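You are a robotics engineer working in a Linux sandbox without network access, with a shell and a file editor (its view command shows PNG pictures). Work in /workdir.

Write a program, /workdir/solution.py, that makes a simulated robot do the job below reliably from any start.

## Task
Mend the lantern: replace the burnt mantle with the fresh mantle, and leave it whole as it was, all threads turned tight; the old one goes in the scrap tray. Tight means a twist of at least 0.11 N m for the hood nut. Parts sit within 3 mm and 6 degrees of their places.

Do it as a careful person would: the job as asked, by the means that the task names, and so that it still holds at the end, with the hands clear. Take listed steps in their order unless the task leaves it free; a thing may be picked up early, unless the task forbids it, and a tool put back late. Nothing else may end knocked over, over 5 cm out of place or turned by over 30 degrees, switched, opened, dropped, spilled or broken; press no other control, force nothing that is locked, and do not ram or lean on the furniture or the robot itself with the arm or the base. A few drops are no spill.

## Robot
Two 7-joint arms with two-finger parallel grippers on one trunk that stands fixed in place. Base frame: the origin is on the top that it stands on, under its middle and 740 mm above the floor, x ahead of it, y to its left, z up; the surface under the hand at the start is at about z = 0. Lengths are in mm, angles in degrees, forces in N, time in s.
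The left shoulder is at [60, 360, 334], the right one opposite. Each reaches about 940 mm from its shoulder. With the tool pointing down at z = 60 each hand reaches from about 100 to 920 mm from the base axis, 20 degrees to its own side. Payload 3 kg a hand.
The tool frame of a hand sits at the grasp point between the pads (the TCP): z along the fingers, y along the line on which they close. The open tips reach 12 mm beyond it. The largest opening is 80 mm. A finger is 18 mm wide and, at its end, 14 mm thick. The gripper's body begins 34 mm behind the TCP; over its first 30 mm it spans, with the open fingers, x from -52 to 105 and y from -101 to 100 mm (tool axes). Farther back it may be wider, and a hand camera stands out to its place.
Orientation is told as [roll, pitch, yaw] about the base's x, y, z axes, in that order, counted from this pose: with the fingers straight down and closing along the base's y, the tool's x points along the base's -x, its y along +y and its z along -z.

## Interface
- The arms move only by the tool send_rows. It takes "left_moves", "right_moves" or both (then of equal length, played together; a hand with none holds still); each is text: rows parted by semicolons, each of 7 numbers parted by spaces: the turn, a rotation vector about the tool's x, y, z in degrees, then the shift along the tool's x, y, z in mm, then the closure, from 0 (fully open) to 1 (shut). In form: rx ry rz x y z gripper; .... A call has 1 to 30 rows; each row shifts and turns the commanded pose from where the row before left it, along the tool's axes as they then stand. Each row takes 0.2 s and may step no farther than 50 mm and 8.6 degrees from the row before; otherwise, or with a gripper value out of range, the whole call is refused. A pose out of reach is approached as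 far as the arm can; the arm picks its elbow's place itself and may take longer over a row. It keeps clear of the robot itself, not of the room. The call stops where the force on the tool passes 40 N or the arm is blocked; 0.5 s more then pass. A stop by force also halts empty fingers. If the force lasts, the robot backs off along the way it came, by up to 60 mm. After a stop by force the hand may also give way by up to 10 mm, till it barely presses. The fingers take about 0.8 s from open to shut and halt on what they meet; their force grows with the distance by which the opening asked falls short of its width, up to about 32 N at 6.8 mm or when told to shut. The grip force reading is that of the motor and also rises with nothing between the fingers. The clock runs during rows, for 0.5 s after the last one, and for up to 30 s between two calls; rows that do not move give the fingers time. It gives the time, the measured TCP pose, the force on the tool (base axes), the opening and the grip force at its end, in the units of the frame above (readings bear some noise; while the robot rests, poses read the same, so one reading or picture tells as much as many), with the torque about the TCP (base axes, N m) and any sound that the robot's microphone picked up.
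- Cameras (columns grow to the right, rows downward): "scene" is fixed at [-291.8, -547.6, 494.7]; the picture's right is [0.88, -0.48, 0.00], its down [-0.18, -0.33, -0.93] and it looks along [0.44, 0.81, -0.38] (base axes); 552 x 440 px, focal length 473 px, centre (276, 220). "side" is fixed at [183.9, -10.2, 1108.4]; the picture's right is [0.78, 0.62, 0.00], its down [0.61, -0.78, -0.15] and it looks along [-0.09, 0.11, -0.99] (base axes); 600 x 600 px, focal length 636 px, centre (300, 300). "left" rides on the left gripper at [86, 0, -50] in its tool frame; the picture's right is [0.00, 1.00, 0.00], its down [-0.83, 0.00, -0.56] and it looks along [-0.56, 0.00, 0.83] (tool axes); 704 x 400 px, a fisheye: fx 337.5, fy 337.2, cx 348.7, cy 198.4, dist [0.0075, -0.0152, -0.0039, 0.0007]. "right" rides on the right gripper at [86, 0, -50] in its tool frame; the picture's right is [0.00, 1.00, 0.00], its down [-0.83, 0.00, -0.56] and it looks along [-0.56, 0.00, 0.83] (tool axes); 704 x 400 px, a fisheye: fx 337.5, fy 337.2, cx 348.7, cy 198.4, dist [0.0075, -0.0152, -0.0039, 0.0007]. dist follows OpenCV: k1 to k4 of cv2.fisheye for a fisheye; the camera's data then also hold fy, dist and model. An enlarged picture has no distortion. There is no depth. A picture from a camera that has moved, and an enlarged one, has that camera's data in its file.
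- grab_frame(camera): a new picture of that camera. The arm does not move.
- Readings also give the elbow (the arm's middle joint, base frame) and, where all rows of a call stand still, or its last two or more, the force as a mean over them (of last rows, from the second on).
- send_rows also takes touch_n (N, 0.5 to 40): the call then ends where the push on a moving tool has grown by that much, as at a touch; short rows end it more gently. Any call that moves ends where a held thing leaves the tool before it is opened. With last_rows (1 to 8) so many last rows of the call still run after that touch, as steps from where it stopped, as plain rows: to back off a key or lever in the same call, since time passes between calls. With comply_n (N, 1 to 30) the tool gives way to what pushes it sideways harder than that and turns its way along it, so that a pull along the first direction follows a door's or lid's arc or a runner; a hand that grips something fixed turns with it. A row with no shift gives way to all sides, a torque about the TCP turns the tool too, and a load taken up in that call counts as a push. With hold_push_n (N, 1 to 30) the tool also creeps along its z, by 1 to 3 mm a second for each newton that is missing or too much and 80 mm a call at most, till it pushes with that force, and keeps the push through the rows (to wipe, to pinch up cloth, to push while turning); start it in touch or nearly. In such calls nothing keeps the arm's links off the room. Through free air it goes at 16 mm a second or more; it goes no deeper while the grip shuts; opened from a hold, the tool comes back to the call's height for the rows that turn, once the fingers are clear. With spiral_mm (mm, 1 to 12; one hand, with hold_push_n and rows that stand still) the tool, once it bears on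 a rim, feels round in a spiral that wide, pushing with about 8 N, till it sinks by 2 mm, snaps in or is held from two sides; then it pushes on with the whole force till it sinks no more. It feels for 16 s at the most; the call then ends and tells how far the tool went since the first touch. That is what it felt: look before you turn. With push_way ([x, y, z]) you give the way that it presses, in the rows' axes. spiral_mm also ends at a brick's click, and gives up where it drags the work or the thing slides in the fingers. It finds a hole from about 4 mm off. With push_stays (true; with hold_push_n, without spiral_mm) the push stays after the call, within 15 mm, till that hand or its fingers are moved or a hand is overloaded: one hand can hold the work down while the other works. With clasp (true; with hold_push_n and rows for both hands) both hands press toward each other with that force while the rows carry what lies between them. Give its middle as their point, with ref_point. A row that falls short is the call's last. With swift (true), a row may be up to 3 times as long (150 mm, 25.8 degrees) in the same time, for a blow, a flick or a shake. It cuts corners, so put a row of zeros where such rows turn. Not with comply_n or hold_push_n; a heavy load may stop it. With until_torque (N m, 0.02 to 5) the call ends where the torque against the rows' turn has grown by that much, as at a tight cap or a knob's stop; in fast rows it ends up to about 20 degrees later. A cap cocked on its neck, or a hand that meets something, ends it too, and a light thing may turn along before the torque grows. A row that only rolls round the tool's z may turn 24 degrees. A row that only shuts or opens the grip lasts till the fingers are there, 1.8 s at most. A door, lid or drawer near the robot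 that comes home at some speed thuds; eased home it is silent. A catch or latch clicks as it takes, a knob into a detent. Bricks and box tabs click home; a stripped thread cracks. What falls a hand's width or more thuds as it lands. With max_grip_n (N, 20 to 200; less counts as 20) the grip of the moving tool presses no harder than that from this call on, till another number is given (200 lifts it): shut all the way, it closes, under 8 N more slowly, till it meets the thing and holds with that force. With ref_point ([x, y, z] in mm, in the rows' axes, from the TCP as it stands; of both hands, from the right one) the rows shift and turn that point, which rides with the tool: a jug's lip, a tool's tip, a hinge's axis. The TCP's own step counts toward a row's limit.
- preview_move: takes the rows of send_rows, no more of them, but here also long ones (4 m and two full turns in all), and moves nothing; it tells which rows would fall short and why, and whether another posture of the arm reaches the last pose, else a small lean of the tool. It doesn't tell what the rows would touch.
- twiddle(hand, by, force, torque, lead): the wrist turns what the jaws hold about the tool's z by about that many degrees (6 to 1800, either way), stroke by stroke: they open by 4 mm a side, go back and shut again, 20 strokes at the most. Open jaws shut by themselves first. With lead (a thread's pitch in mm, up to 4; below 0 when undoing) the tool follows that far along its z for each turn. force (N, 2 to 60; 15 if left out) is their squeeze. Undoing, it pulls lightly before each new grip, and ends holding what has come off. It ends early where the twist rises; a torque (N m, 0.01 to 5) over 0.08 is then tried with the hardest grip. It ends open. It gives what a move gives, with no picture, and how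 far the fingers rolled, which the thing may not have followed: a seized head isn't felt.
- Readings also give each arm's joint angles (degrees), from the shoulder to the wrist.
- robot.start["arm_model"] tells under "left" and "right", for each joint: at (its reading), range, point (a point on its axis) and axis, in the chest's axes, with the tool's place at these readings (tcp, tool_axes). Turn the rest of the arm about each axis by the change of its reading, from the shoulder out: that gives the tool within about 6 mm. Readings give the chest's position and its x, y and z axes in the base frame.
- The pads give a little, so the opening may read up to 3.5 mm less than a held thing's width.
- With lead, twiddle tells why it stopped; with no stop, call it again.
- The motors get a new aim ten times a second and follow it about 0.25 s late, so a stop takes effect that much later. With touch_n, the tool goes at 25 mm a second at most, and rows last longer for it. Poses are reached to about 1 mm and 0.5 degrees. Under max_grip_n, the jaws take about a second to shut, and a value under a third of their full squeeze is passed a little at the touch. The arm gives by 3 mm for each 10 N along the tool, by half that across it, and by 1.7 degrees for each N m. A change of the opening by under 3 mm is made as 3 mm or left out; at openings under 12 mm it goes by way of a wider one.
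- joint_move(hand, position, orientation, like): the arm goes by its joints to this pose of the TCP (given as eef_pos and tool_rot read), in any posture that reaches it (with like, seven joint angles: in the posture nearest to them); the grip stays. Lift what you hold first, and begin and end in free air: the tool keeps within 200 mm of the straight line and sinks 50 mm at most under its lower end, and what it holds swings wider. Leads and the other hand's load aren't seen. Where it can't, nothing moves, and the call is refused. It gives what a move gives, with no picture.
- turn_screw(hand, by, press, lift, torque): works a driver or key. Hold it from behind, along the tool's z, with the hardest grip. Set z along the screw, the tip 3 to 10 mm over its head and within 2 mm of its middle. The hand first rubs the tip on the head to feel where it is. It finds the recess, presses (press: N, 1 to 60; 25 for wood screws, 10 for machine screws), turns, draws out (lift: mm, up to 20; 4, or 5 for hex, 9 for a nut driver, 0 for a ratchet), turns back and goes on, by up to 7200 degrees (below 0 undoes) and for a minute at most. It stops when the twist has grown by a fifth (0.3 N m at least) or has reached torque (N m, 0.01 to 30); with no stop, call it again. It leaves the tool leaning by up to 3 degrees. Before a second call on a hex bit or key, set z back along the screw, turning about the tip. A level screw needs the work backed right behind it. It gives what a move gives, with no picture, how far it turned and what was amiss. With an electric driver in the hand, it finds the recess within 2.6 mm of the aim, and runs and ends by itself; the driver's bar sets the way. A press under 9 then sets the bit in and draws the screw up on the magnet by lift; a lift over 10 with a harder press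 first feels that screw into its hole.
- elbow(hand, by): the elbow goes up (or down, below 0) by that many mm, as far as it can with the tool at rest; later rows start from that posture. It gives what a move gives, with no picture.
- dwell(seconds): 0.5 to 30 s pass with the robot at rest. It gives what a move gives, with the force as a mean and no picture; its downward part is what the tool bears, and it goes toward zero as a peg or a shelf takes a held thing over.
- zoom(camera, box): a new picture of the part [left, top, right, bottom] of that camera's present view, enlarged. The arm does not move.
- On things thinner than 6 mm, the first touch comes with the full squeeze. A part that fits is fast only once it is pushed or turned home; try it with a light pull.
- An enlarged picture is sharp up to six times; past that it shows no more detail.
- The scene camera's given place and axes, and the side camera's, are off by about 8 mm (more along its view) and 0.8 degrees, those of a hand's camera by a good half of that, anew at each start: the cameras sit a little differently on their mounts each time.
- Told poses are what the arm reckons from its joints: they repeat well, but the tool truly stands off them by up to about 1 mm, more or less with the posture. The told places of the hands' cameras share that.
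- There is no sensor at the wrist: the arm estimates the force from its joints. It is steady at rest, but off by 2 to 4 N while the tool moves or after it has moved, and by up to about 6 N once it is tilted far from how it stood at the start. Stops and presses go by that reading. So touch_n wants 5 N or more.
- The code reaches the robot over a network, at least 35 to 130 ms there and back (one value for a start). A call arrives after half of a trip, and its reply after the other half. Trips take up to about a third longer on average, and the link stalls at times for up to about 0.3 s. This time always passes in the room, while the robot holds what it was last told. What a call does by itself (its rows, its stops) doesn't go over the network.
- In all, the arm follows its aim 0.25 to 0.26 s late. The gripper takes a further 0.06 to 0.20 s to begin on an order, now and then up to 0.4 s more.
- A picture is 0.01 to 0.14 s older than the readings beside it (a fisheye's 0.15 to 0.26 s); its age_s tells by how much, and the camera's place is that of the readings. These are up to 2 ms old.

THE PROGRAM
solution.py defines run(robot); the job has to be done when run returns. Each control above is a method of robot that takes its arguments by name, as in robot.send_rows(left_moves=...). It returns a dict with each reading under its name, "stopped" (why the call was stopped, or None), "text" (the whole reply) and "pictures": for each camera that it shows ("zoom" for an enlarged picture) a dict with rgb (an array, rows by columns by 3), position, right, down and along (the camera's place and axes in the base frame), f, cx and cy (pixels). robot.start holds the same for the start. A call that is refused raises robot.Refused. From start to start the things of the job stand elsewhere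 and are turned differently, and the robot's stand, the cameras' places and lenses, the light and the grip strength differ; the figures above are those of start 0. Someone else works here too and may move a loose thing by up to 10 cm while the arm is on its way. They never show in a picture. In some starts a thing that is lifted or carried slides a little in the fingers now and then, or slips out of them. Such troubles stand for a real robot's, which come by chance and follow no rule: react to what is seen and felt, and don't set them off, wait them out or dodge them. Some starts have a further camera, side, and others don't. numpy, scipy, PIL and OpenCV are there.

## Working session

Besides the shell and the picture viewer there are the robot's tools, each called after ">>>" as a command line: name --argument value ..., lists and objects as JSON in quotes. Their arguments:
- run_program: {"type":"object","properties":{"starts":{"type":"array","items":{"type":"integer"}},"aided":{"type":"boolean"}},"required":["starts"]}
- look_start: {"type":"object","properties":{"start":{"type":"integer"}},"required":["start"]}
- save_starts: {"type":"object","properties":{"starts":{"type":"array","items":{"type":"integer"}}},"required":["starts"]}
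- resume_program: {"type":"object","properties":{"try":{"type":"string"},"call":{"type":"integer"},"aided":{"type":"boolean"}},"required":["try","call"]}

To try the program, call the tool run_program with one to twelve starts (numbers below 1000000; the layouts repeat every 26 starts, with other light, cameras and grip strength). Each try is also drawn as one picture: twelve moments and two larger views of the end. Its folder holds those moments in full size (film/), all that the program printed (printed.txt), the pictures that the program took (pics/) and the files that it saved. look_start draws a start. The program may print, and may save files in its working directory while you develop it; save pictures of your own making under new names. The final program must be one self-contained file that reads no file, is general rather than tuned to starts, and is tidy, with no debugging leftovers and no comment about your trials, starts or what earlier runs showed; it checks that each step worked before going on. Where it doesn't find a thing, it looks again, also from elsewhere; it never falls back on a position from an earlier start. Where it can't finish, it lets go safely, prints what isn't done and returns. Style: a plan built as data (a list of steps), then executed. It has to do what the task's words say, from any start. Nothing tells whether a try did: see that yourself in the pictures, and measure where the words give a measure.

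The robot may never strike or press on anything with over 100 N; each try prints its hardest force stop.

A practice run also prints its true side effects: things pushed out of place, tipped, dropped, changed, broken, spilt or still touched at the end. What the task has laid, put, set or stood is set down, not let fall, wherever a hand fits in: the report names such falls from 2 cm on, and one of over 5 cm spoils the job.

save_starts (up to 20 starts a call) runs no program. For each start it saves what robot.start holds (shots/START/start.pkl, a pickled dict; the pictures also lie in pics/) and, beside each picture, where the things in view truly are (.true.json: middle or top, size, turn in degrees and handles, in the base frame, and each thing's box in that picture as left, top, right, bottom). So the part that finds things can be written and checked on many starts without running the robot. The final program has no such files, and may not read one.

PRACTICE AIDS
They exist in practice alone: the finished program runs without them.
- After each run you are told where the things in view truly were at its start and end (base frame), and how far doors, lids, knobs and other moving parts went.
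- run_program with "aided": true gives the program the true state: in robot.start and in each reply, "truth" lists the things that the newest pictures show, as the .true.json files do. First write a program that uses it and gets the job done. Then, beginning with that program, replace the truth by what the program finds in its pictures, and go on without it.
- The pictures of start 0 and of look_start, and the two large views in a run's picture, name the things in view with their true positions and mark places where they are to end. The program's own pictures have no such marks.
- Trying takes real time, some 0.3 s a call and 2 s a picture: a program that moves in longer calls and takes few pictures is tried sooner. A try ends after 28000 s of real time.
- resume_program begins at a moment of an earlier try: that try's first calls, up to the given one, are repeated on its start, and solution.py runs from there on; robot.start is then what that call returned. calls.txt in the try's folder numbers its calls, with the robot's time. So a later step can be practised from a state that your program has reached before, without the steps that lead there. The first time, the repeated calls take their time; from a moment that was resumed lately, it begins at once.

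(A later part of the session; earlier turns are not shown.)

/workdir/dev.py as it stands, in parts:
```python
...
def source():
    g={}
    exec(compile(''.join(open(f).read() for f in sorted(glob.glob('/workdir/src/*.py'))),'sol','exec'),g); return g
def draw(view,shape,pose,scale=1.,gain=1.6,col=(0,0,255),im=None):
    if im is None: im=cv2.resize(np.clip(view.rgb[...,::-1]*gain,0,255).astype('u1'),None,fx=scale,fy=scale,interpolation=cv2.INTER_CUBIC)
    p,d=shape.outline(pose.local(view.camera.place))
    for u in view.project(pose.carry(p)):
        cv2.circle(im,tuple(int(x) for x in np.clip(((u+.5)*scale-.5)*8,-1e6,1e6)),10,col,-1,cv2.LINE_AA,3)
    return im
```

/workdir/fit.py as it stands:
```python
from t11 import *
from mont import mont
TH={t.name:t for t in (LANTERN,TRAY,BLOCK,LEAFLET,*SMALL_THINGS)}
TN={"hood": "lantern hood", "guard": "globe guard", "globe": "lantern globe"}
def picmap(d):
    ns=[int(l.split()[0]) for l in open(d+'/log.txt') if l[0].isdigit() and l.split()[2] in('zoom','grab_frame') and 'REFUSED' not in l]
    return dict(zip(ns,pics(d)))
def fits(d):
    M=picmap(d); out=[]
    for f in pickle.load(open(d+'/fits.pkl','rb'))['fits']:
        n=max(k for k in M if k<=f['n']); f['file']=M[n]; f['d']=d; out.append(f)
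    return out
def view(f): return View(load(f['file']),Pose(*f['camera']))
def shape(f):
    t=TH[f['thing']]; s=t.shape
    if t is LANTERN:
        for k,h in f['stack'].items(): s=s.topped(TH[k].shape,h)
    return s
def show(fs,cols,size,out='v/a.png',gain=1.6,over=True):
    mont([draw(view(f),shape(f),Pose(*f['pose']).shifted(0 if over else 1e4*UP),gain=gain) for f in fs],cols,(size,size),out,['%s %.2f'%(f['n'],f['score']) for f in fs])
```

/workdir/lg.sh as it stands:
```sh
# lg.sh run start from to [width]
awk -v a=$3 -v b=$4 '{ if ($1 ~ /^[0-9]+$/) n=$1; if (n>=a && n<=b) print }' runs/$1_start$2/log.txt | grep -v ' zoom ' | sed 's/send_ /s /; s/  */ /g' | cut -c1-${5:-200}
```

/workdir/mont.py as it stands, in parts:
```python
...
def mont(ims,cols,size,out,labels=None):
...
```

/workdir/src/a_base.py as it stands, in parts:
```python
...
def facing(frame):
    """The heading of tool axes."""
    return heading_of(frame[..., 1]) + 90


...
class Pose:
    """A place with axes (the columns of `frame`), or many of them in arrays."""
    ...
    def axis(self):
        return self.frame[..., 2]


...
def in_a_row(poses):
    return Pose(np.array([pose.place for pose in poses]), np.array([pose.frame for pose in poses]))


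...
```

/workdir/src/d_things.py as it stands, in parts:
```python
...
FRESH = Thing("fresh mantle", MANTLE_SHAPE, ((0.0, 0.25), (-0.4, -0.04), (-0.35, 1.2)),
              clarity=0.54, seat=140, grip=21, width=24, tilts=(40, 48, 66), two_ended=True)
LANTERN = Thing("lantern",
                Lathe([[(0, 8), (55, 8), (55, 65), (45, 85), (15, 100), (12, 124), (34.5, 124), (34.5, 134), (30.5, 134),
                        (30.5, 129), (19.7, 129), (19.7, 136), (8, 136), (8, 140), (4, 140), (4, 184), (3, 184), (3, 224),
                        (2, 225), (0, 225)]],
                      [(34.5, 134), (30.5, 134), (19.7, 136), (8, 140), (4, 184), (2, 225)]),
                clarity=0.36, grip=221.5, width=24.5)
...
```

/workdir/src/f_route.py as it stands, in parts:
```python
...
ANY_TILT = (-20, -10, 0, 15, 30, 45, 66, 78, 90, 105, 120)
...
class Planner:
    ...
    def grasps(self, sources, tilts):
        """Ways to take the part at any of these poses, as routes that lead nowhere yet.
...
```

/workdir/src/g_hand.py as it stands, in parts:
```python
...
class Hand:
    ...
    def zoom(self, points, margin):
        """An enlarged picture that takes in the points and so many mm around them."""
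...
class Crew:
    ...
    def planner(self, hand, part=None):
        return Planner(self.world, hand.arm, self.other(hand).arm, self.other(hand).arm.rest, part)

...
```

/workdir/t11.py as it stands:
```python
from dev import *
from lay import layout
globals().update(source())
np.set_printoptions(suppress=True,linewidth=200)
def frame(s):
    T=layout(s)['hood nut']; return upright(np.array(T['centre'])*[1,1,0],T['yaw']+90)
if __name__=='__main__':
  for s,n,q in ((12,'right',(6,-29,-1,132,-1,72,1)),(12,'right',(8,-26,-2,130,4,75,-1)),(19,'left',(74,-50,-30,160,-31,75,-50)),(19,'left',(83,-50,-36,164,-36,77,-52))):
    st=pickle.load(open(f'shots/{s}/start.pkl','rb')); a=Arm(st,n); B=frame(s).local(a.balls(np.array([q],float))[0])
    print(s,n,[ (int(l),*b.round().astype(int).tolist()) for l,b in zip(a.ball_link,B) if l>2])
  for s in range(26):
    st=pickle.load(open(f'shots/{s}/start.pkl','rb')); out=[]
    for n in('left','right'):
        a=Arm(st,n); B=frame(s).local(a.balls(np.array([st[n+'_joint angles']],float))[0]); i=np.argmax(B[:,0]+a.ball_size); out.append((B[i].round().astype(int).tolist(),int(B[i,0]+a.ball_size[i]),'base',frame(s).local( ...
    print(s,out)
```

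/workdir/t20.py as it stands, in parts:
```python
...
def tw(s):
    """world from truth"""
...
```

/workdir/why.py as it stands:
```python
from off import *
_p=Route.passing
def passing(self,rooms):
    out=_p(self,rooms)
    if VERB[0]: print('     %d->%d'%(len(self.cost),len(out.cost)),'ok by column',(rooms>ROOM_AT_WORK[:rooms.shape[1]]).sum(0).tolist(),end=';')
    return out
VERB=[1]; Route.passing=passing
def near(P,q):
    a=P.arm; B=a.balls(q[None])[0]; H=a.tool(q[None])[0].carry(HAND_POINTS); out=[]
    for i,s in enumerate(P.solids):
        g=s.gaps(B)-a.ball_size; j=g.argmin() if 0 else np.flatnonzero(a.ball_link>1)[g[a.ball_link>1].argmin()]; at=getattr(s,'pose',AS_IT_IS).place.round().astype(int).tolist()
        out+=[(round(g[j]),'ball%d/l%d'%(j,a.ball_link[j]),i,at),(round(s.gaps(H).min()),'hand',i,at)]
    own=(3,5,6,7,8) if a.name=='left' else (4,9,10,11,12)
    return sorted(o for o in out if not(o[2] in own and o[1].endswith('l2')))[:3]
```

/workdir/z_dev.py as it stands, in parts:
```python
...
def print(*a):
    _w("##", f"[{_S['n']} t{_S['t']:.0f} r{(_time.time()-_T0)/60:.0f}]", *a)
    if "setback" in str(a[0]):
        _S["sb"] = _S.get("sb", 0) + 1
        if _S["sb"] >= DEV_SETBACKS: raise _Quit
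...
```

```bash
cd /workdir && cat > t22.py <<'EOF'
from t20 import *
for s in map(int,sys.argv[1:]):
    job=tw(s); w=job.world; w.stack={}; src=w.poses[FRESH]; VERB[0]=1
    print('layout',s,src.place.round(),w.poses[LANTERN].place)
    for h in job.crew.hands:
        P=job.crew.planner(h,FRESH); print(h.name,end=''); g=P.grasps(in_a_row([src]),ANY_TILT); print()
        T=g.source@g.hold
        if len(g.cost): print('   ',sorted({(int(round(a))%360,int(round(np.degrees(np.arccos(-b))))) for a,b in zip(facing(T.frame),T.axis[:,2])})[:20])
EOF
python3 t22.py 0 2 4 7 16 19 22
```

```text
layout 0 [ 82. 239.   0.] [190.  50.   0.]
left     1008->0 ok by column [0, 191];     0->0 ok by column [0, 0, 0, 0, 0, 0];     0->0 ok by column [0, 0, 0, 0, 0, 0];
right     1008->0 ok by column [0, 191];     0->0 ok by column [0, 0, 0, 0, 0, 0];     0->0 ok by column [0, 0, 0, 0, 0, 0];
layout 2 [213. 312.  12.] [190. 150.   0.]
left     32->0 ok by column [0, 21];     0->0 ok by column [0, 0, 0, 0, 0, 0];     0->0 ok by column [0, 0, 0, 0, 0, 0];
right     32->0 ok by column [0, 21];     0->0 ok by column [0, 0, 0, 0, 0, 0];     0->0 ok by column [0, 0, 0, 0, 0, 0];
layout 4 [124. 184.   0.] [170. 113.   0.]
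left     1008->0 ok by column [0, 76];     0->0 ok by column [0, 0, 0, 0, 0, 0];     0->0 ok by column [0, 0, 0, 0, 0, 0];
right     1008->0 ok by column [0, 76];     0->0 ok by column [0, 0, 0, 0, 0, 0];     0->0 ok by column [0, 0, 0, 0, 0, 0];
layout 7 [ 90. 174.   0.] [190. 150.   0.]
left     1008->2 ok by column [4, 316];     9->1 ok by column [9, 9, 1, 7, 9, 9];     1->0 ok by column [0, 0, 0, 0, 0, 0];
right     1008->2 ok by column [4, 316];     4->0 ok by column [4, 4, 2, 4, 0, 4];     0->0 ok by column [0, 0, 0, 0, 0, 0];
layout 16 [188. 304.   0.] [190. 150.   0.]
left     1008->3 ok by column [7, 247];     2->0 ok by column [2, 2, 0, 0, 0, 2];     0->0 ok by column [0, 0, 0, 0, 0, 0];
right     1008->3 ok by column [7, 247];     29->2 ok by column [29, 29, 25, 29, 2, 29];     2->2 ok by column [2, 2, 2, 2, 2, 2];
    [(340, 20)]
layout 19 [175.  51.  12.] [254. 170.   0.]
left     32->1 ok by column [10, 7];     4->0 ok by column [4, 4, 4, 4, 0, 4];     0->0 ok by column [0, 0, 0, 0, 0, 0];
right     32->1 ok by column [10, 7];     10->0 ok by column [10, 10, 10, 10, 0, 10];     0->0 ok by column [0, 0, 0, 0, 0, 0];
layout 22 [ 128. -215.    0.] [ 160. -100.    0.]
left     1008->0 ok by column [0, 488];     0->0 ok by column [0, 0, 0, 0, 0, 0];     0->0 ok by column [0, 0, 0, 0, 0, 0];
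right     1008->0 ok by column [0, 488];     0->0 ok by column [0, 0, 0, 0, 0, 0];     0->0 ok by column [0, 0, 0, 0, 0, 0];
```

```bash
cd /workdir && ls shots/0/pics shots/4/pics && cat mont.py | head -30 && python3 -c "
from mont import mont
import cv2,glob
ims=[];labs=[]
for s in (0,2,4,7,19,22):
    for c in ('side','scene'):
        f=glob.glob(f'shots/{s}/pics/*_{c}.png')
        if f: ims.append(cv2.imread(f[0])[:,:,::-1].copy()); labs.append(f'{s} {c}'); break
mont(ims,3,(600,600),'v/a.png',labs)"
```

```text
shots/0/pics:
000_left.json
000_left.png
000_left.true.json
000_right.json
000_right.png
000_right.true.json
000_scene.json
000_scene.png
000_scene.true.json
000_side.json
000_side.png
000_side.true.json

shots/4/pics:
000_left.json
000_left.png
000_left.true.json
000_right.json
000_right.png
000_right.true.json
000_scene.json
000_scene.png
000_scene.true.json
000_side.json
000_side.png
000_side.true.json
import pickle,sys,cv2,numpy as np
def mont(ims,cols,size,out,labels=None):
    rows=(len(ims)+cols-1)//cols
    W,H=size
    o=np.zeros((rows*H,cols*W,3),np.uint8)
    for i,im in enumerate(ims):
        s=min(W/im.shape[1],H/im.shape[0])
        r=cv2.resize(im,None,fx=s,fy=s,interpolation=cv2.INTER_AREA if s<1 else cv2.INTER_CUBIC)[:H,:W].copy()
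        if labels: cv2.putText(r,str(labels[i]),(5,20),0,0.7,(0,255,255),2)
        o[i//cols*H:i//cols*H+r.shape[0],i%cols*W:i%cols*W+r.shape[1]]=r
    cv2.imwrite(out,o)
if __name__=='__main__':
    cam=sys.argv[1]; ss=[int(x) for x in sys.argv[2:]]
    ims=[pickle.load(open(f'shots/{s}/start.pkl','rb'))['pictures'][cam]['rgb'][...,::-1] for s in ss]
    mont(ims,3,(600,600) if cam=='side' else (552,440),f'v/m_{cam}_{ss[0]}.png',ss)
```

View /workdir/v/a.png

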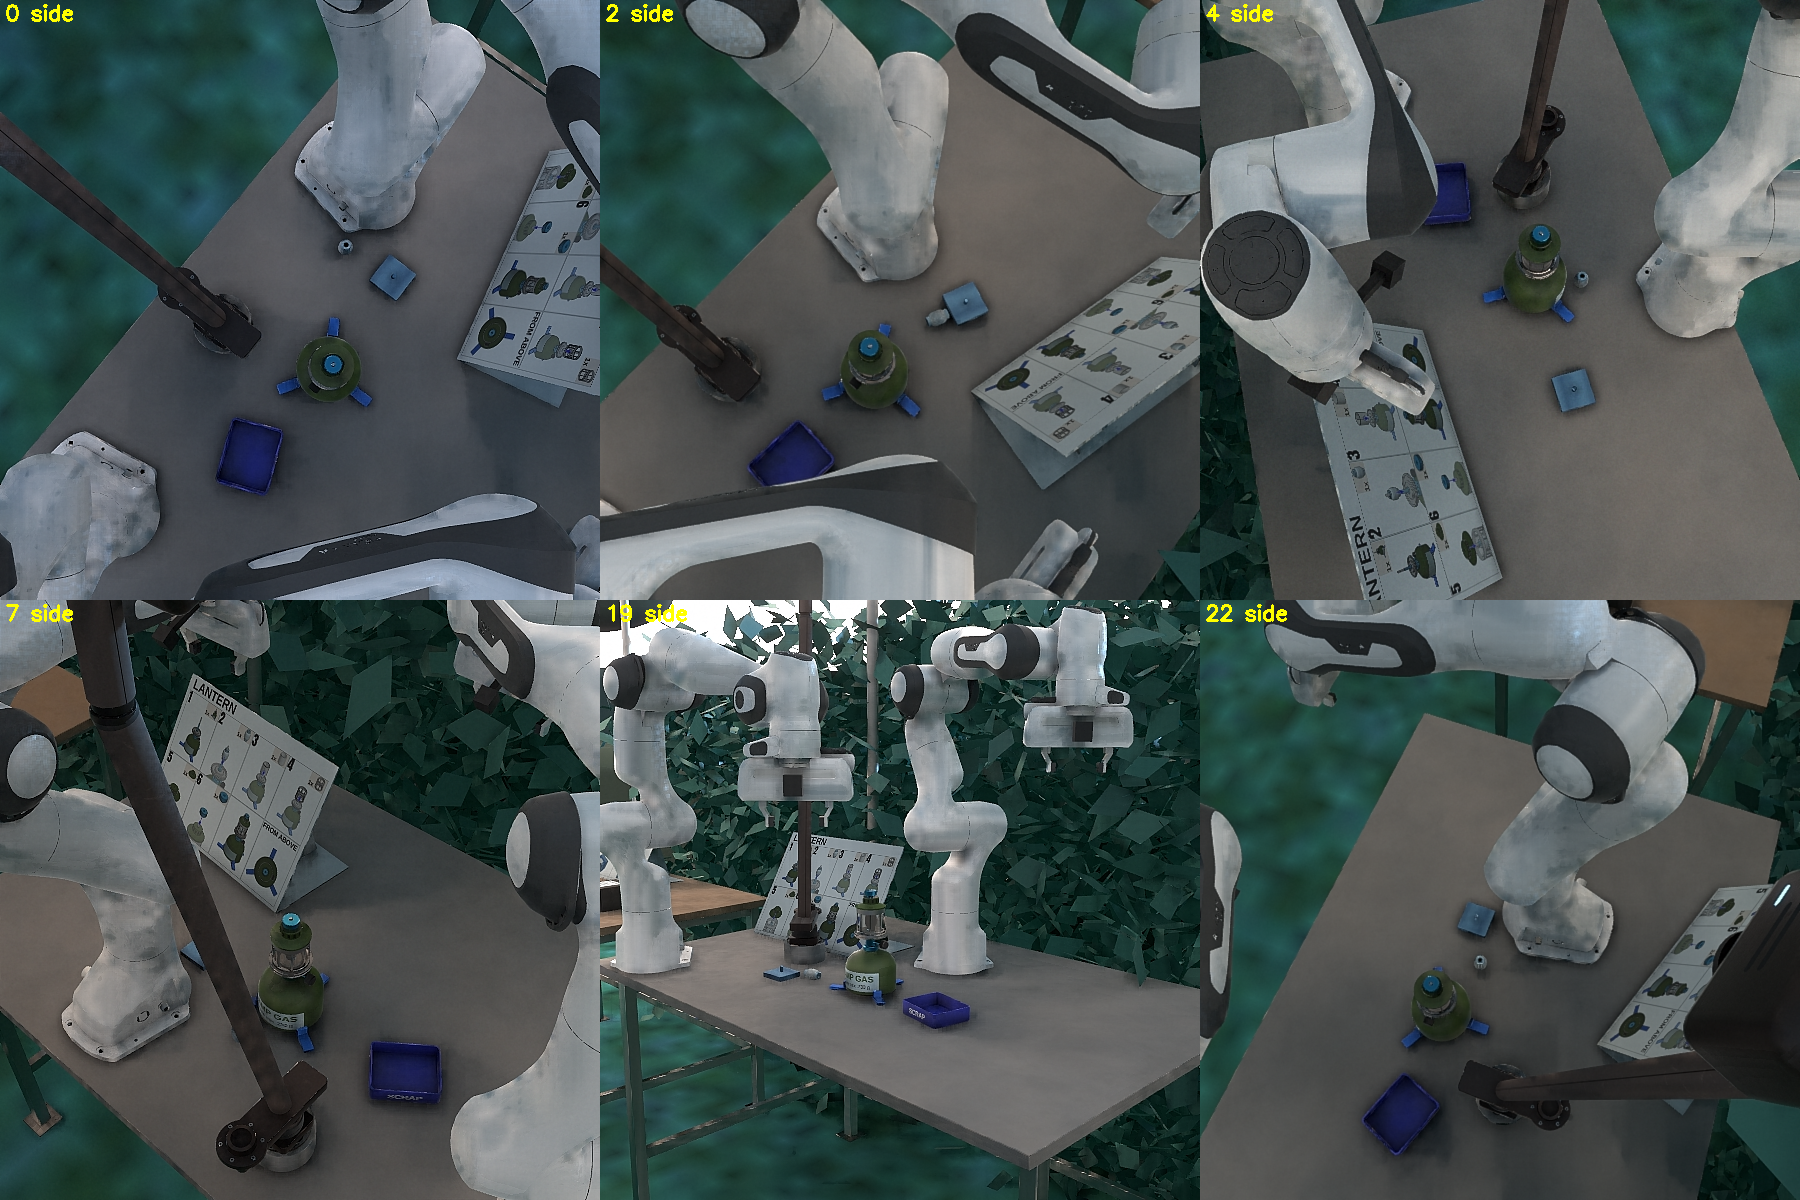

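```bash
cd /workdir && ./lg.sh 028 0 226 240 170; echo; ./lg.sh 028 1 236 244 170; echo; ./lg.sh 028 1 440 470 150
```

```text
226 right s t342 r1 {'max_grip_n': 200} (382.3,-96.2,231.5) h170 t0 F (-0.6,2.1,2.5) M (0.04,-0.07,-0.10) w23.5 q 
227 right s t344 r5 {'hold_push_n': 11} (381.8,-95.8,231.8) h290 t0 F (-4.4,1.6,9.5) M (0.09,0.18,-0.09) w23.5 q 
228 right s t346 r1 (381.4,-95.5,231.6) h290 t0 F (1.2,0.1,-0.2) M (0.03,0.08,-0.11) w40.5 q 
229 right s t347 r5 (381.7,-96.8,228.2) h170 t0 F (-0.4,0.2,-0.1) M (0.13,-0.01,-0.11) w40.5 q 
230 right s t348 r1 (381.9,-97.1,230.9) h170 t0 F (-1.0,0.3,0.4) M (0.05,-0.03,0.00) w40.5 q 
231 right s t349 r1 {'max_grip_n': 200} (382.0,-96.2,231.1) h170 t0 F (-0.2,2.4,0.4) M (0.18,-0.01,-0.05) w23.5 q 
232 right s t351 r5 {'hold_push_n': 11} (381.4,-95.3,231.1) h291 t0 F (-5.6,-0.4,11.4) M (0.31,0.14,0.03) w23.5 q 
233 right s t353 r1 (380.9,-94.9,230.9) h290 t0 F (-0.4,-2.1,1.2) M (0.47,0.05,-0.03) w40.5 q 
234 right s t355 r5 (382.0,-96.4,226.5) h170 t0 F (-0.4,-0.8,0.4) M (0.04,-0.05,0.00) w40.5 q 
235 right s t356 r5 (381.4,-96.0,291.6) h171 t0 F (-2.0,0.7,-0.9) M (0.02,-0.25,-0.02) w40.5 q 
236 right s t359 r9 (382.2,-96.7,297.3) h230 t0 F (-0.2,0.2,0.2) M (0.07,0.09,-0.01) w40.5 q 
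 fit 237 lantern foot (381.4,-97.0,0.2) ax (0.00,0.00,1.00) yaw0 moved (-0.2,-0.4,0.0) score 0.28 
## [238 t359 r11] setback: the nut is not seen on the rod
239 right joint t362 r1 (381.7,-96.6,296.8) h230 t0 F (1.0,-0.8,-0.1) M (0.09,0.13,0.09) w40.5 q (44,-20,-5,146,-2,55,-9) 
240 right preview_move every row is in reach
 route right of 12 cost 0.44 src (381,-97,215) goal (381,-97,215) open 40 h230 t0 lift 0.0

236 right s t349 r5 {'hold_push_n': 11} (190.4,53.7,232.6) h320 t0 F (-3.1,-3.1,11.4) M (-0.20,0.18,0.13) w23.6 q 
237 right s t350 r1 (190.1,53.6,232.5) h320 t0 F (1.6,-1.2,-1.1) M (0.00,0.29,0.11) w40.6 q 
238 right s t352 r5 (191.4,53.6,227.0) h200 t0 F (1.9,0.5,0.8) M (-0.08,0.23,0.22) w40.6 q 
239 right s t354 r5 (190.7,53.3,293.0) h200 t0 F (-0.5,-0.7,-2.2) M (-0.13,-0.03,-0.01) w40.6 q 
240 right s t356 r9 (192.1,53.5,296.9) h260 t0 F (0.9,0.4,1.0) M (-0.27,0.17,0.02) w40.6 q 
 fit 241 lantern foot (190.6,53.4,0.9) ax (0.00,0.00,1.00) yaw0 moved (-0.8,0.0,0.1) score 0.31 
## [242 t356 r11] setback: the nut is not seen on the rod
243 right joint t359 r1 (190.6,53.6,296.8) h240 t0 F (1.7,0.2,-0.6) M (-0.25,0.22,0.17) w40.6 q (78,-17,-6,143,-2,54,14) 
244 right preview_move every row is in reach
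 route right of 12 cost 0.41 src (191,53,216) goal (191,53,216) open 40 h240 t0 lift 0.0

440 right s t675 r4 (194.6,54.0,263.7) h180 t40 F (1.0,3.3,0.2) M (-0.32,0.24,0.35) w23.7 q 
 fit 441 fresh mantle foot (189.3,54.8,241.0) ax (0.01,-0.00,1.00) yaw20 moved (-2.7,0.7,1.4) score 0.74 ERR (0.6,1.8,0.0) tilt0
442 right s t677 r1 (197.0,51.8,264.0) h180 t39 F (-0.3,3.3,-0.1) M (-0.25,0.17,0.38) w23.7 q 
443 right s t682 r30 {'touch_n': 6} (197.4,53.0,207.5) h180 t39 F (-0.4,2.7,1.2) M (-0.24,0.22,0.20) w23.7 q stopped in row 25 (right hand): the force
444 right s t683 r1 (197.5,52.1,213.1) h180 t39 F (-2.6,3.7,-0.1) M (-0.37,-0.03,0.27) w23.7 q 
 fit 445 fresh mantle foot (192.5,53.2,190.0) ax (0.00,-0.00,1.00) yaw20 moved (-0.1,0.3,-0.3) score 0.70 ERR (0.5,1.1,0.0) tilt1
446 right s t684 r1 (197.5,52.2,213.1) h180 t39 F (-2.6,3.6,0.0) M (-0.35,-0.02,0.26) w23.7 q 
447 right s t686 r20 {'touch_n': 6} (197.3,52.3,207.4) h180 t39 F (0.6,2.6,1.4) M (-0.41,0.25,0.39) w23.7 q stopped in row 5 (right hand): the force o
448 right s t687 r1 (197.2,52.2,213.0) h180 t39 F (-1.6,1.3,-0.7) M (-0.04,0.31,0.11) w23.7 q 
 fit 449 fresh mantle foot (192.2,53.0,189.7) ax (-0.00,0.00,1.00) yaw20 moved (-0.0,-0.2,-0.2) score 0.70 ERR (0.2,1.1,-0.3) tilt1
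450 right s t688 r1 (197.2,52.4,213.6) h180 t39 F (-0.9,2.1,0.4) M (-0.25,0.26,0.12) w23.7 q 
451 right s t690 r21 {'touch_n': 6} (197.5,52.8,207.6) h180 t39 F (-2.4,0.6,2.2) M (-0.40,0.15,0.09) w23.7 q stopped in row 5 (right hand): the force 
452 right s t690 r1 (197.8,51.9,213.0) h180 t39 F (-1.2,2.9,-2.2) M (-0.30,0.40,0.20) w23.7 q 
 fit 453 fresh mantle foot (193.1,53.0,190.2) ax (-0.00,-0.00,1.00) yaw20 moved (0.3,0.2,0.5) score 0.71 ERR (0.1,2.0,0.2) tilt1
454 right s t692 r1 (197.7,53.0,213.0) h180 t39 F (-1.3,3.1,-1.4) M (-0.29,0.40,0.14) w23.7 q 
455 right s t693 r21 {'touch_n': 6} (197.4,53.6,207.0) h180 t39 F (1.2,3.4,1.2) M (-0.44,0.15,0.57) w23.7 q stopped in row 5 (right hand): the force o
456 right s t694 r1 (197.1,53.5,213.2) h180 t39 F (0.5,3.1,0.4) M (-0.25,0.16,0.09) w23.7 q 
 fit 457 fresh mantle foot (192.3,54.5,190.4) ax (-0.00,-0.00,1.00) yaw20 moved (-0.1,-0.1,-0.0) score 0.69 ERR (0.2,1.5,-0.6) tilt1
458 right s t695 r1 (196.1,51.9,213.5) h180 t39 F (0.0,4.1,0.6) M (-0.43,0.11,0.45) w23.7 q 
459 right s t697 r21 {'touch_n': 6} (196.2,52.5,206.9) h180 t39 F (2.6,2.6,1.8) M (-0.38,0.35,0.36) w23.7 q stopped in row 5 (right hand): the force o
460 right s t698 r1 (196.0,52.0,213.5) h180 t39 F (0.0,3.3,1.3) M (-0.24,0.00,0.15) w23.7 q 
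 fit 461 fresh mantle foot (191.2,53.0,190.4) ax (-0.00,0.00,1.00) yaw20 moved (-0.0,0.1,-0.3) score 0.72 ERR (0.1,2.1,-0.6) tilt1
462 right s t699 r1 (196.9,51.4,213.1) h180 t40 F (-0.2,4.2,1.9) M (-0.20,0.09,0.18) w23.7 q 
463 right s t700 r20 {'touch_n': 6} (196.5,52.0,207.6) h180 t40 F (-0.5,3.5,2.3) M (-0.10,0.10,0.35) w23.7 q stopped in row 5 (right hand): the force 
464 right s t701 r1 (197.0,51.2,213.5) h180 t40 F (-0.3,2.1,1.7) M (-0.05,0.14,0.29) w23.7 q 
 fit 465 fresh mantle foot (191.7,52.1,190.3) ax (0.01,0.00,1.00) yaw20 moved (-0.2,-0.1,-0.1) score 0.72 ERR (-0.1,1.2,-0.7) tilt1
466 right s t703 r1 (197.8,53.1,213.0) h180 t39 F (-2.2,1.2,1.1) M (-0.26,0.13,0.21) w23.7 q 
467 right s t704 r20 {'touch_n': 6} (197.8,53.5,207.3) h180 t39 F (0.5,1.4,2.0) M (0.05,0.01,0.34) w23.7 q stopped in row 5 (right hand): the force on
468 right s t705 r1 (198.0,53.2,213.4) h180 t39 F (-1.5,3.0,-0.2) M (-0.17,0.24,0.22) w23.7 q 
 fit 469 fresh mantle foot (193.2,54.1,190.5) ax (0.00,-0.00,1.00) yaw20 moved (0.3,-0.2,0.4) score 0.71 ERR (0.3,1.0,-0.5) tilt1
470 right s t706 r1 (197.3,54.4,213.5) h180 t39 F (0.0,2.1,-0.9) M (-0.19,0.16,0.26) w23.7 q 
```

```bash
cd /workdir && ls runs/028_start1 && ./lg.sh 028 1 428 440 170; ./lg.sh 028 1 471 500 120 | grep -E "touch|##"; ./lg.sh 028 6 368 383 170
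```

```text
calls.txt
film
film.png
fits.pkl
log.txt
pics
printed.txt
solution.py
428 right joint t657 r1 (357.2,43.5,316.2) h175 t29 F (0.7,1.3,-1.0) M (-0.13,0.21,0.26) w39.8 q (77,6,-32,112,21,85,44) 
429 right joint t659 r1 (267.7,292.6,273.5) h165 t40 F (0.5,2.4,1.7) M (-0.31,-0.06,0.28) w39.8 q (63,32,-1,84,41,77,63) 
430 right joint t660 r1 (268.0,292.4,73.5) h164 t40 F (1.9,1.8,0.3) M (-0.27,0.15,0.19) w39.8 q (62,50,2,85,43,62,53) 
431 right preview_move every row is in reach
 route right of 12 cost 1.92 src (225,304,-0) goal (191,53,140) open 40 h164 t40 lift 70.0
432 right s t661 r1 (267.9,292.3,73.6) h164 t40 F (2.0,1.7,0.8) M (-0.28,0.15,0.20) w39.8 q 
 fit 433 fresh mantle foot (223.5,305.0,-1.0) ax (0.00,0.00,1.00) yaw4 moved (0.3,-1.0,-0.6) score 0.68 ERR (0.5,2.0,-1.0) tilt0
434 right s t663 r1 (266.4,293.1,72.4) h164 t40 F (1.5,1.7,1.3) M (-0.33,0.08,0.17) w39.8 q 
435 right s t666 r13 {'touch_n': 8} (226.2,303.9,23.1) h165 t40 F (-0.6,2.0,-0.6) M (-0.24,0.12,0.17) w39.8 q 
436 right s t667 r1 {'max_grip_n': 20} (225.3,303.7,22.9) h165 t40 F (-1.1,2.2,0.2) M (-0.30,0.05,0.13) w24.3 q 
437 right s t670 r6 (226.2,304.7,93.3) h164 t40 F (1.0,2.7,0.5) M (-0.32,0.21,0.42) w23.7 q 
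438 right s t673 r13 (258.1,52.7,264.0) h180 t40 F (0.9,2.4,1.1) M (-0.15,0.41,0.26) w23.7 q 
 fit 439 lantern foot (192.0,53.1,1.4) ax (0.00,0.00,1.00) yaw0 moved (-0.7,-0.3,1.3) score 0.46 
440 right s t675 r4 (194.6,54.0,263.7) h180 t40 F (1.0,3.3,0.2) M (-0.32,0.24,0.35) w23.7 q 
471 right s t708 r21 {'touch_n': 6} (196.3,54.4,206.1) h180 t39 F (0.7,0.9,0.0) M (-0.37,0.14,0.14) w23.7 q stopped in r
475 right s t712 r20 {'touch_n': 6} (195.6,53.6,206.2) h180 t39 F (1.8,1.8,-1.2) M (-0.25,0.23,0.45) w23.7 q stopped in 
479 right s t715 r20 {'touch_n': 6} (195.9,51.5,207.5) h180 t39 F (1.5,5.2,0.8) M (-0.39,0.17,0.15) w23.7 q stopped in r
483 right s t718 r21 {'touch_n': 6} (196.8,50.0,207.7) h180 t39 F (0.9,3.9,-0.9) M (-0.18,0.23,0.19) w23.7 q stopped in 
487 right s t722 r21 {'touch_n': 6} (198.4,51.9,208.0) h180 t39 F (-1.4,2.2,0.8) M (-0.18,0.31,0.41) w23.7 q stopped in 
495 right s t737 r19 {'touch_n': 6} (234.1,357.9,23.2) h160 t39 F (-0.8,2.2,1.5) M (-0.23,0.20,0.37) w23.7 q 
## [498 t740 r20] setback: the fresh mantle does not go down to its place
## world {'lantern': '(192.0,53.1,1.4)', 'leaflet': '(460.9,328.2,-5.8)', 'scrap tray': '(243.5,-202.1,-0.5)', 'mantle b
368 left s t582 r1 (243.2,-151.7,212.7) h201 t39 F (1.7,0.5,1.0) M (0.25,0.06,0.08) w24.4 q 
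 fit 369 fresh mantle foot (240.7,-153.3,189.6) ax (-0.00,0.00,1.00) yaw0 moved (-0.2,0.0,-0.1) score 0.75 ERR (-1.3,-1.3,-0.4) tilt1
370 left s t583 r1 (242.8,-150.6,212.6) h200 t39 F (1.3,0.1,1.2) M (0.38,0.01,0.12) w24.4 q 
371 left s t585 r20 {'touch_n': 6} (242.0,-150.7,206.1) h200 t39 F (1.6,-0.8,1.4) M (0.31,0.22,0.12) w24.4 q stopped in row 5 (left hand): the force on the tool changed b
372 left s t586 r1 (242.0,-150.5,211.8) h200 t39 F (2.3,0.6,1.8) M (0.19,0.12,0.24) w24.4 q 
 fit 373 fresh mantle foot (239.3,-152.1,188.9) ax (0.01,0.00,1.00) yaw-0 moved (-0.0,-0.1,0.2) score 0.75 ERR (-0.6,-1.1,-0.1) tilt1
374 left s t588 r1 (240.3,-151.3,211.8) h201 t38 F (1.9,0.7,1.4) M (0.29,0.07,0.14) w24.4 q 
375 left s t592 r20 {'touch_n': 6} (241.3,-151.9,176.1) h201 t38 F (2.2,0.7,2.7) M (0.26,-0.02,0.25) w24.4 q stopped in row 17 (left hand): the force on the tool changed 
376 left s t592 r1 (241.1,-152.1,181.5) h201 t38 F (2.7,2.5,1.6) M (0.12,0.09,0.23) w24.4 q 
 fit 377 fresh mantle foot (239.4,-153.3,159.8) ax (-0.03,-0.01,1.00) yaw0 moved (0.8,0.4,1.2) score 0.48 ERR (-1.1,-1.5,0.7) tilt2
378 left s t594 r1 (241.7,-152.6,182.3) h200 t41 F (1.4,3.7,3.8) M (0.29,0.04,0.07) w24.4 q 
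379 left s t597 r9 {'touch_n': 6} (241.3,-152.7,162.8) h201 t40 F (0.2,3.6,3.2) M (0.48,-0.17,0.31) w24.4 q 
380 left s t598 r1 (241.2,-152.6,162.8) h201 t40 F (-0.4,-0.1,1.8) M (0.35,-0.11,0.30) w40.6 q 
381 left s t600 r6 (281.2,-137.4,212.6) h200 t40 F (-0.1,1.1,0.4) M (0.10,-0.08,0.25) w40.6 q 
 fit 382 fresh mantle foot (235.3,-150.4,146.5) ax (0.08,-0.03,1.00) yaw0 moved (-2.0,0.8,5.0) score 0.29 ERR (-3.3,1.1,6.5) tilt0
## [382 t600 r16] setback: the fresh mantle is not where it was expected
383 left s t602 r5 (308.7,-126.2,246.7) h200 t40 F (0.4,-0.1,0.0) M (0.24,0.01,0.14) w40.6 q 
```

```bash
cd /workdir && cat ex1.py; sed -n '441,445p' runs/028_start1/calls.txt | cut -c1-200; ls runs | tail -5
```

```text
def run(robot):
    import re
    job=Job(robot); _S["job"]=job; job.raise_arms(); L,R=job.crew.hands; rng=np.random.default_rng(int(R.posture[0]*100)%7)
    L.swing(L.arm.tall+180*OUTWARD); R.swing(np.array([50,5,0,110,0,65,0.])); out=[]
    for k in range(330):
        kind=k%3; c=np.array([[60,360,0],[0,0,0],[60,-360,0.]][kind])
        th=[rng.uniform(-100,-10),rng.uniform(-70,20),rng.uniform(0,80)][kind]; z=rng.choice([20,20,20,90,160,230]); tilt=rng.choice([0,15,40,40,66]); hd=rng.uniform(0,360) if tilt<20 else th+180+rng.uniform(-110,110)
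        A=Pose(c+330*compass(th)+z*UP,tool_frame(hd,tilt)); B=A.shifted(-300*compass(th))
        rows=R.rows([A],400,90); n=len(rows); rows+=[[0,0,0,*(A.undone()@B).place,0]]
        try: t=robot.preview_move(**R.moves(rows))["text"]
        except robot.Refused as e: t=str(e)
        out.append((kind,(A.place,A.frame),B.place,n+1,t))
    _pickle.dump((out,L.posture,R.posture),open('guard.pkl','wb'))
    _log.close()
441 674.9 s zoom
442 676.6 s send_rows
443 682.1 s send_rows
444 682.9 s send_rows
445 683.0 s zoom
028_start6
028_start7
028_start8
028_start9
029_start6
```

```bash
cd /workdir && cat > solution.py <<'EOF'
import numpy as np
from scipy.spatial.transform import Rotation
def run(robot):
    r=robot.start
    def show(r):
        print(np.round(r['time'],1),r['right_eef_pos'],r['right_tool_rot'],r['right_force'],r['right_grip_width'],r.get('stopped'))
        print('   ',[l for l in r.get('text','').split('\n') if not l.startswith(('left','right_','chest','time'))])
        print('   ',[(t['name'],t['centre'],t.get('tilt')) for t in r.get('truth',[]) if 'mantle' in t['name'] and 'block' not in t['name']])
    F=Rotation.from_euler('xyz',r['right_tool_rot'],degrees=True).as_matrix()@np.diag([-1.,1,-1])
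    way=(F.T@[0,0,-1.]).round(4).tolist()
    for k in range(2):
        r=robot.send_rows(right_moves='0 0 0 0 0 0 1;0 0 0 0 0 0 1',hold_push_n=5,spiral_mm=3,push_way=way); show(r)
    show(robot.zoom(camera='right',box=[280,130,420,270]))
EOF
```

```text
(no output)
```

>>> resume_program --try "028_start1" --call 444 --aided true

```text
start 1: the program crashed; ended at 701 s after 3 calls; force stops 0; side effects: lan mantle is still touched; picture: runs/030_start1/film.png
truly, at the start (base frame, mm): fresh mantle middle [223.0, 303.0, 19.0], turned 158.0 degrees; lantern globe middle [190.0, 50.0, 157.0], turned -90.0 degrees; globe guard middle [190.0, 50.0, 158.0], turned -90.0 degrees; lantern hood middle [190.0, 50.0, 198.0], turned -90.0 degrees; hood nut middle [190.0, 50.0, 216.0], turned -90.0 degrees; burnt mantle middle [190.0, 50.0, 159.0], turned -90.0 degrees; scrap tray inside top [241.0, -202.0, 4.0], turned -79.0 degrees; leaflet middle [556.0, 349.0, 133.0], turned -79.0 degrees
truly, at the end (base frame, mm): fresh mantle middle [193.0, 53.0, 159.0], turned -176.0 degrees; lantern globe middle [318.0, 179.0, 28.0], turned -91.0 degrees; globe guard middle [409.0, -90.0, 29.0], turned -59.0 degrees; lantern hood middle [409.0, 91.0, 11.0], turned -59.0 degrees; hood nut middle [378.0, -1.0, 7.0], turned -136.0 degrees; burnt mantle middle [252.0, -203.0, 23.0], turned -100.0 degrees; scrap tray inside top [241.0, -202.0, 4.0], turned -79.0 degrees; lantern base middle [212.0, 52.0, 113.0], turned -90.0 degrees; mantle block middle [180.0, 250.0, 13.0], turned -90.0 degrees; scrap tray middle [241.0, -202.0, 15.0], turned -79.0 degrees
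694.3 [195.9, 53.4, 163.1] [0.0, 38.0, -0.2] [0.5, 2.8, 0.8] 23.7 stopped in row 2 (right hand): it sank and bears again, or is held from two sides; the commanded pose is now the measured one
    ["right joints allow a turn about the tool's z of: [80.0, -240.0]", 'the right tool went since the first touch: [-1.4, 0.7, -44.4]', 'stopped in row 2 (right hand): it sank and bears again, or is held from two sides; the commanded pose is now the measured one']
    [('fresh mantle', [191.0, 53.0, 159.0], 2), ('burnt mantle', [252.0, -203.0, 23.0], 0)]
701.3 [198.5, 53.7, 162.8] [-0.1, 38.5, 1.0] [-0.7, 1.7, 2.2] 23.7 stopped in row 2 (right hand): it sank and bears again, or is held from two sides; the commanded pose is now the measured one
    ["right joints allow a turn about the tool's z of: [80.0, -240.0]", 'the right tool went since the first touch: [2.5, 0.3, -0.2]', 'stopped in row 2 (right hand): it sank and bears again, or is held from two sides; the commanded pose is now the measured one']
    [('fresh mantle', [193.0, 53.0, 159.0], 1), ('burnt mantle', [252.0, -203.0, 23.0], 0)]
Traceback (most recent call last):
  File "solution.py", line 13, in run
    show(robot.zoom(camera='right',box=[280,130,420,270]))
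    ~~~~^^^^^^^^^^^^^^^^^^^^^^^^^^^^^^^^^^^^^^^^^^^^^^^^^^
  File "solution.py", line 6, in show
    print(np.round(r['time'],1),r['right_eef_pos'],r['right_tool_rot'],r['right_force'],r['right_grip_width'],r.get('stopped'))
                   ~^^^^^^^^
KeyError: 'time'
```

```bash
cd /workdir && cat dev.py | head -60; cat > t23.py <<'EOF'
from fit import *
L=[]
for s,n in ((6,377),(6,382),(7,351),(7,390),(5,294),(0,237)):
    F=[f for f in fits(f'runs/028_start{s}') if f['n']==n]; L.append(F[-1])
ims=[draw(view(f),shape(f),Pose(*f['pose']),gain=1.6) for f in L]
mont(ims,3,(560,560),'v/a.png',['%s %.2f'%(f['n'],f['score']) for f in L])
EOF
python3 t23.py
```

```text
import json,glob,cv2,numpy as np,os,pickle
def load(f):
    c=json.load(open(f[:-3]+'json')); c={k:(np.array(v,float) if isinstance(v,list) else v) for k,v in c.items()}
    c['rgb']=cv2.imread(f)[...,::-1].copy(); return c
def pics(d,pat='*'):
    return [f for f in sorted(glob.glob(f'{d}/pics/{pat}.png'),key=lambda f:int(os.path.basename(f).split('_')[0])) if not os.path.basename(f).startswith('000')]
def source():
    g={}
    exec(compile(''.join(open(f).read() for f in sorted(glob.glob('/workdir/src/*.py'))),'sol','exec'),g); return g
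def draw(view,shape,pose,scale=1.,gain=1.6,col=(0,0,255),im=None):
    if im is None: im=cv2.resize(np.clip(view.rgb[...,::-1]*gain,0,255).astype('u1'),None,fx=scale,fy=scale,interpolation=cv2.INTER_CUBIC)
    p,d=shape.outline(pose.local(view.camera.place))
    for u in view.project(pose.carry(p)):
        cv2.circle(im,tuple(int(x) for x in np.clip(((u+.5)*scale-.5)*8,-1e6,1e6)),10,col,-1,cv2.LINE_AA,3)
    return im
```

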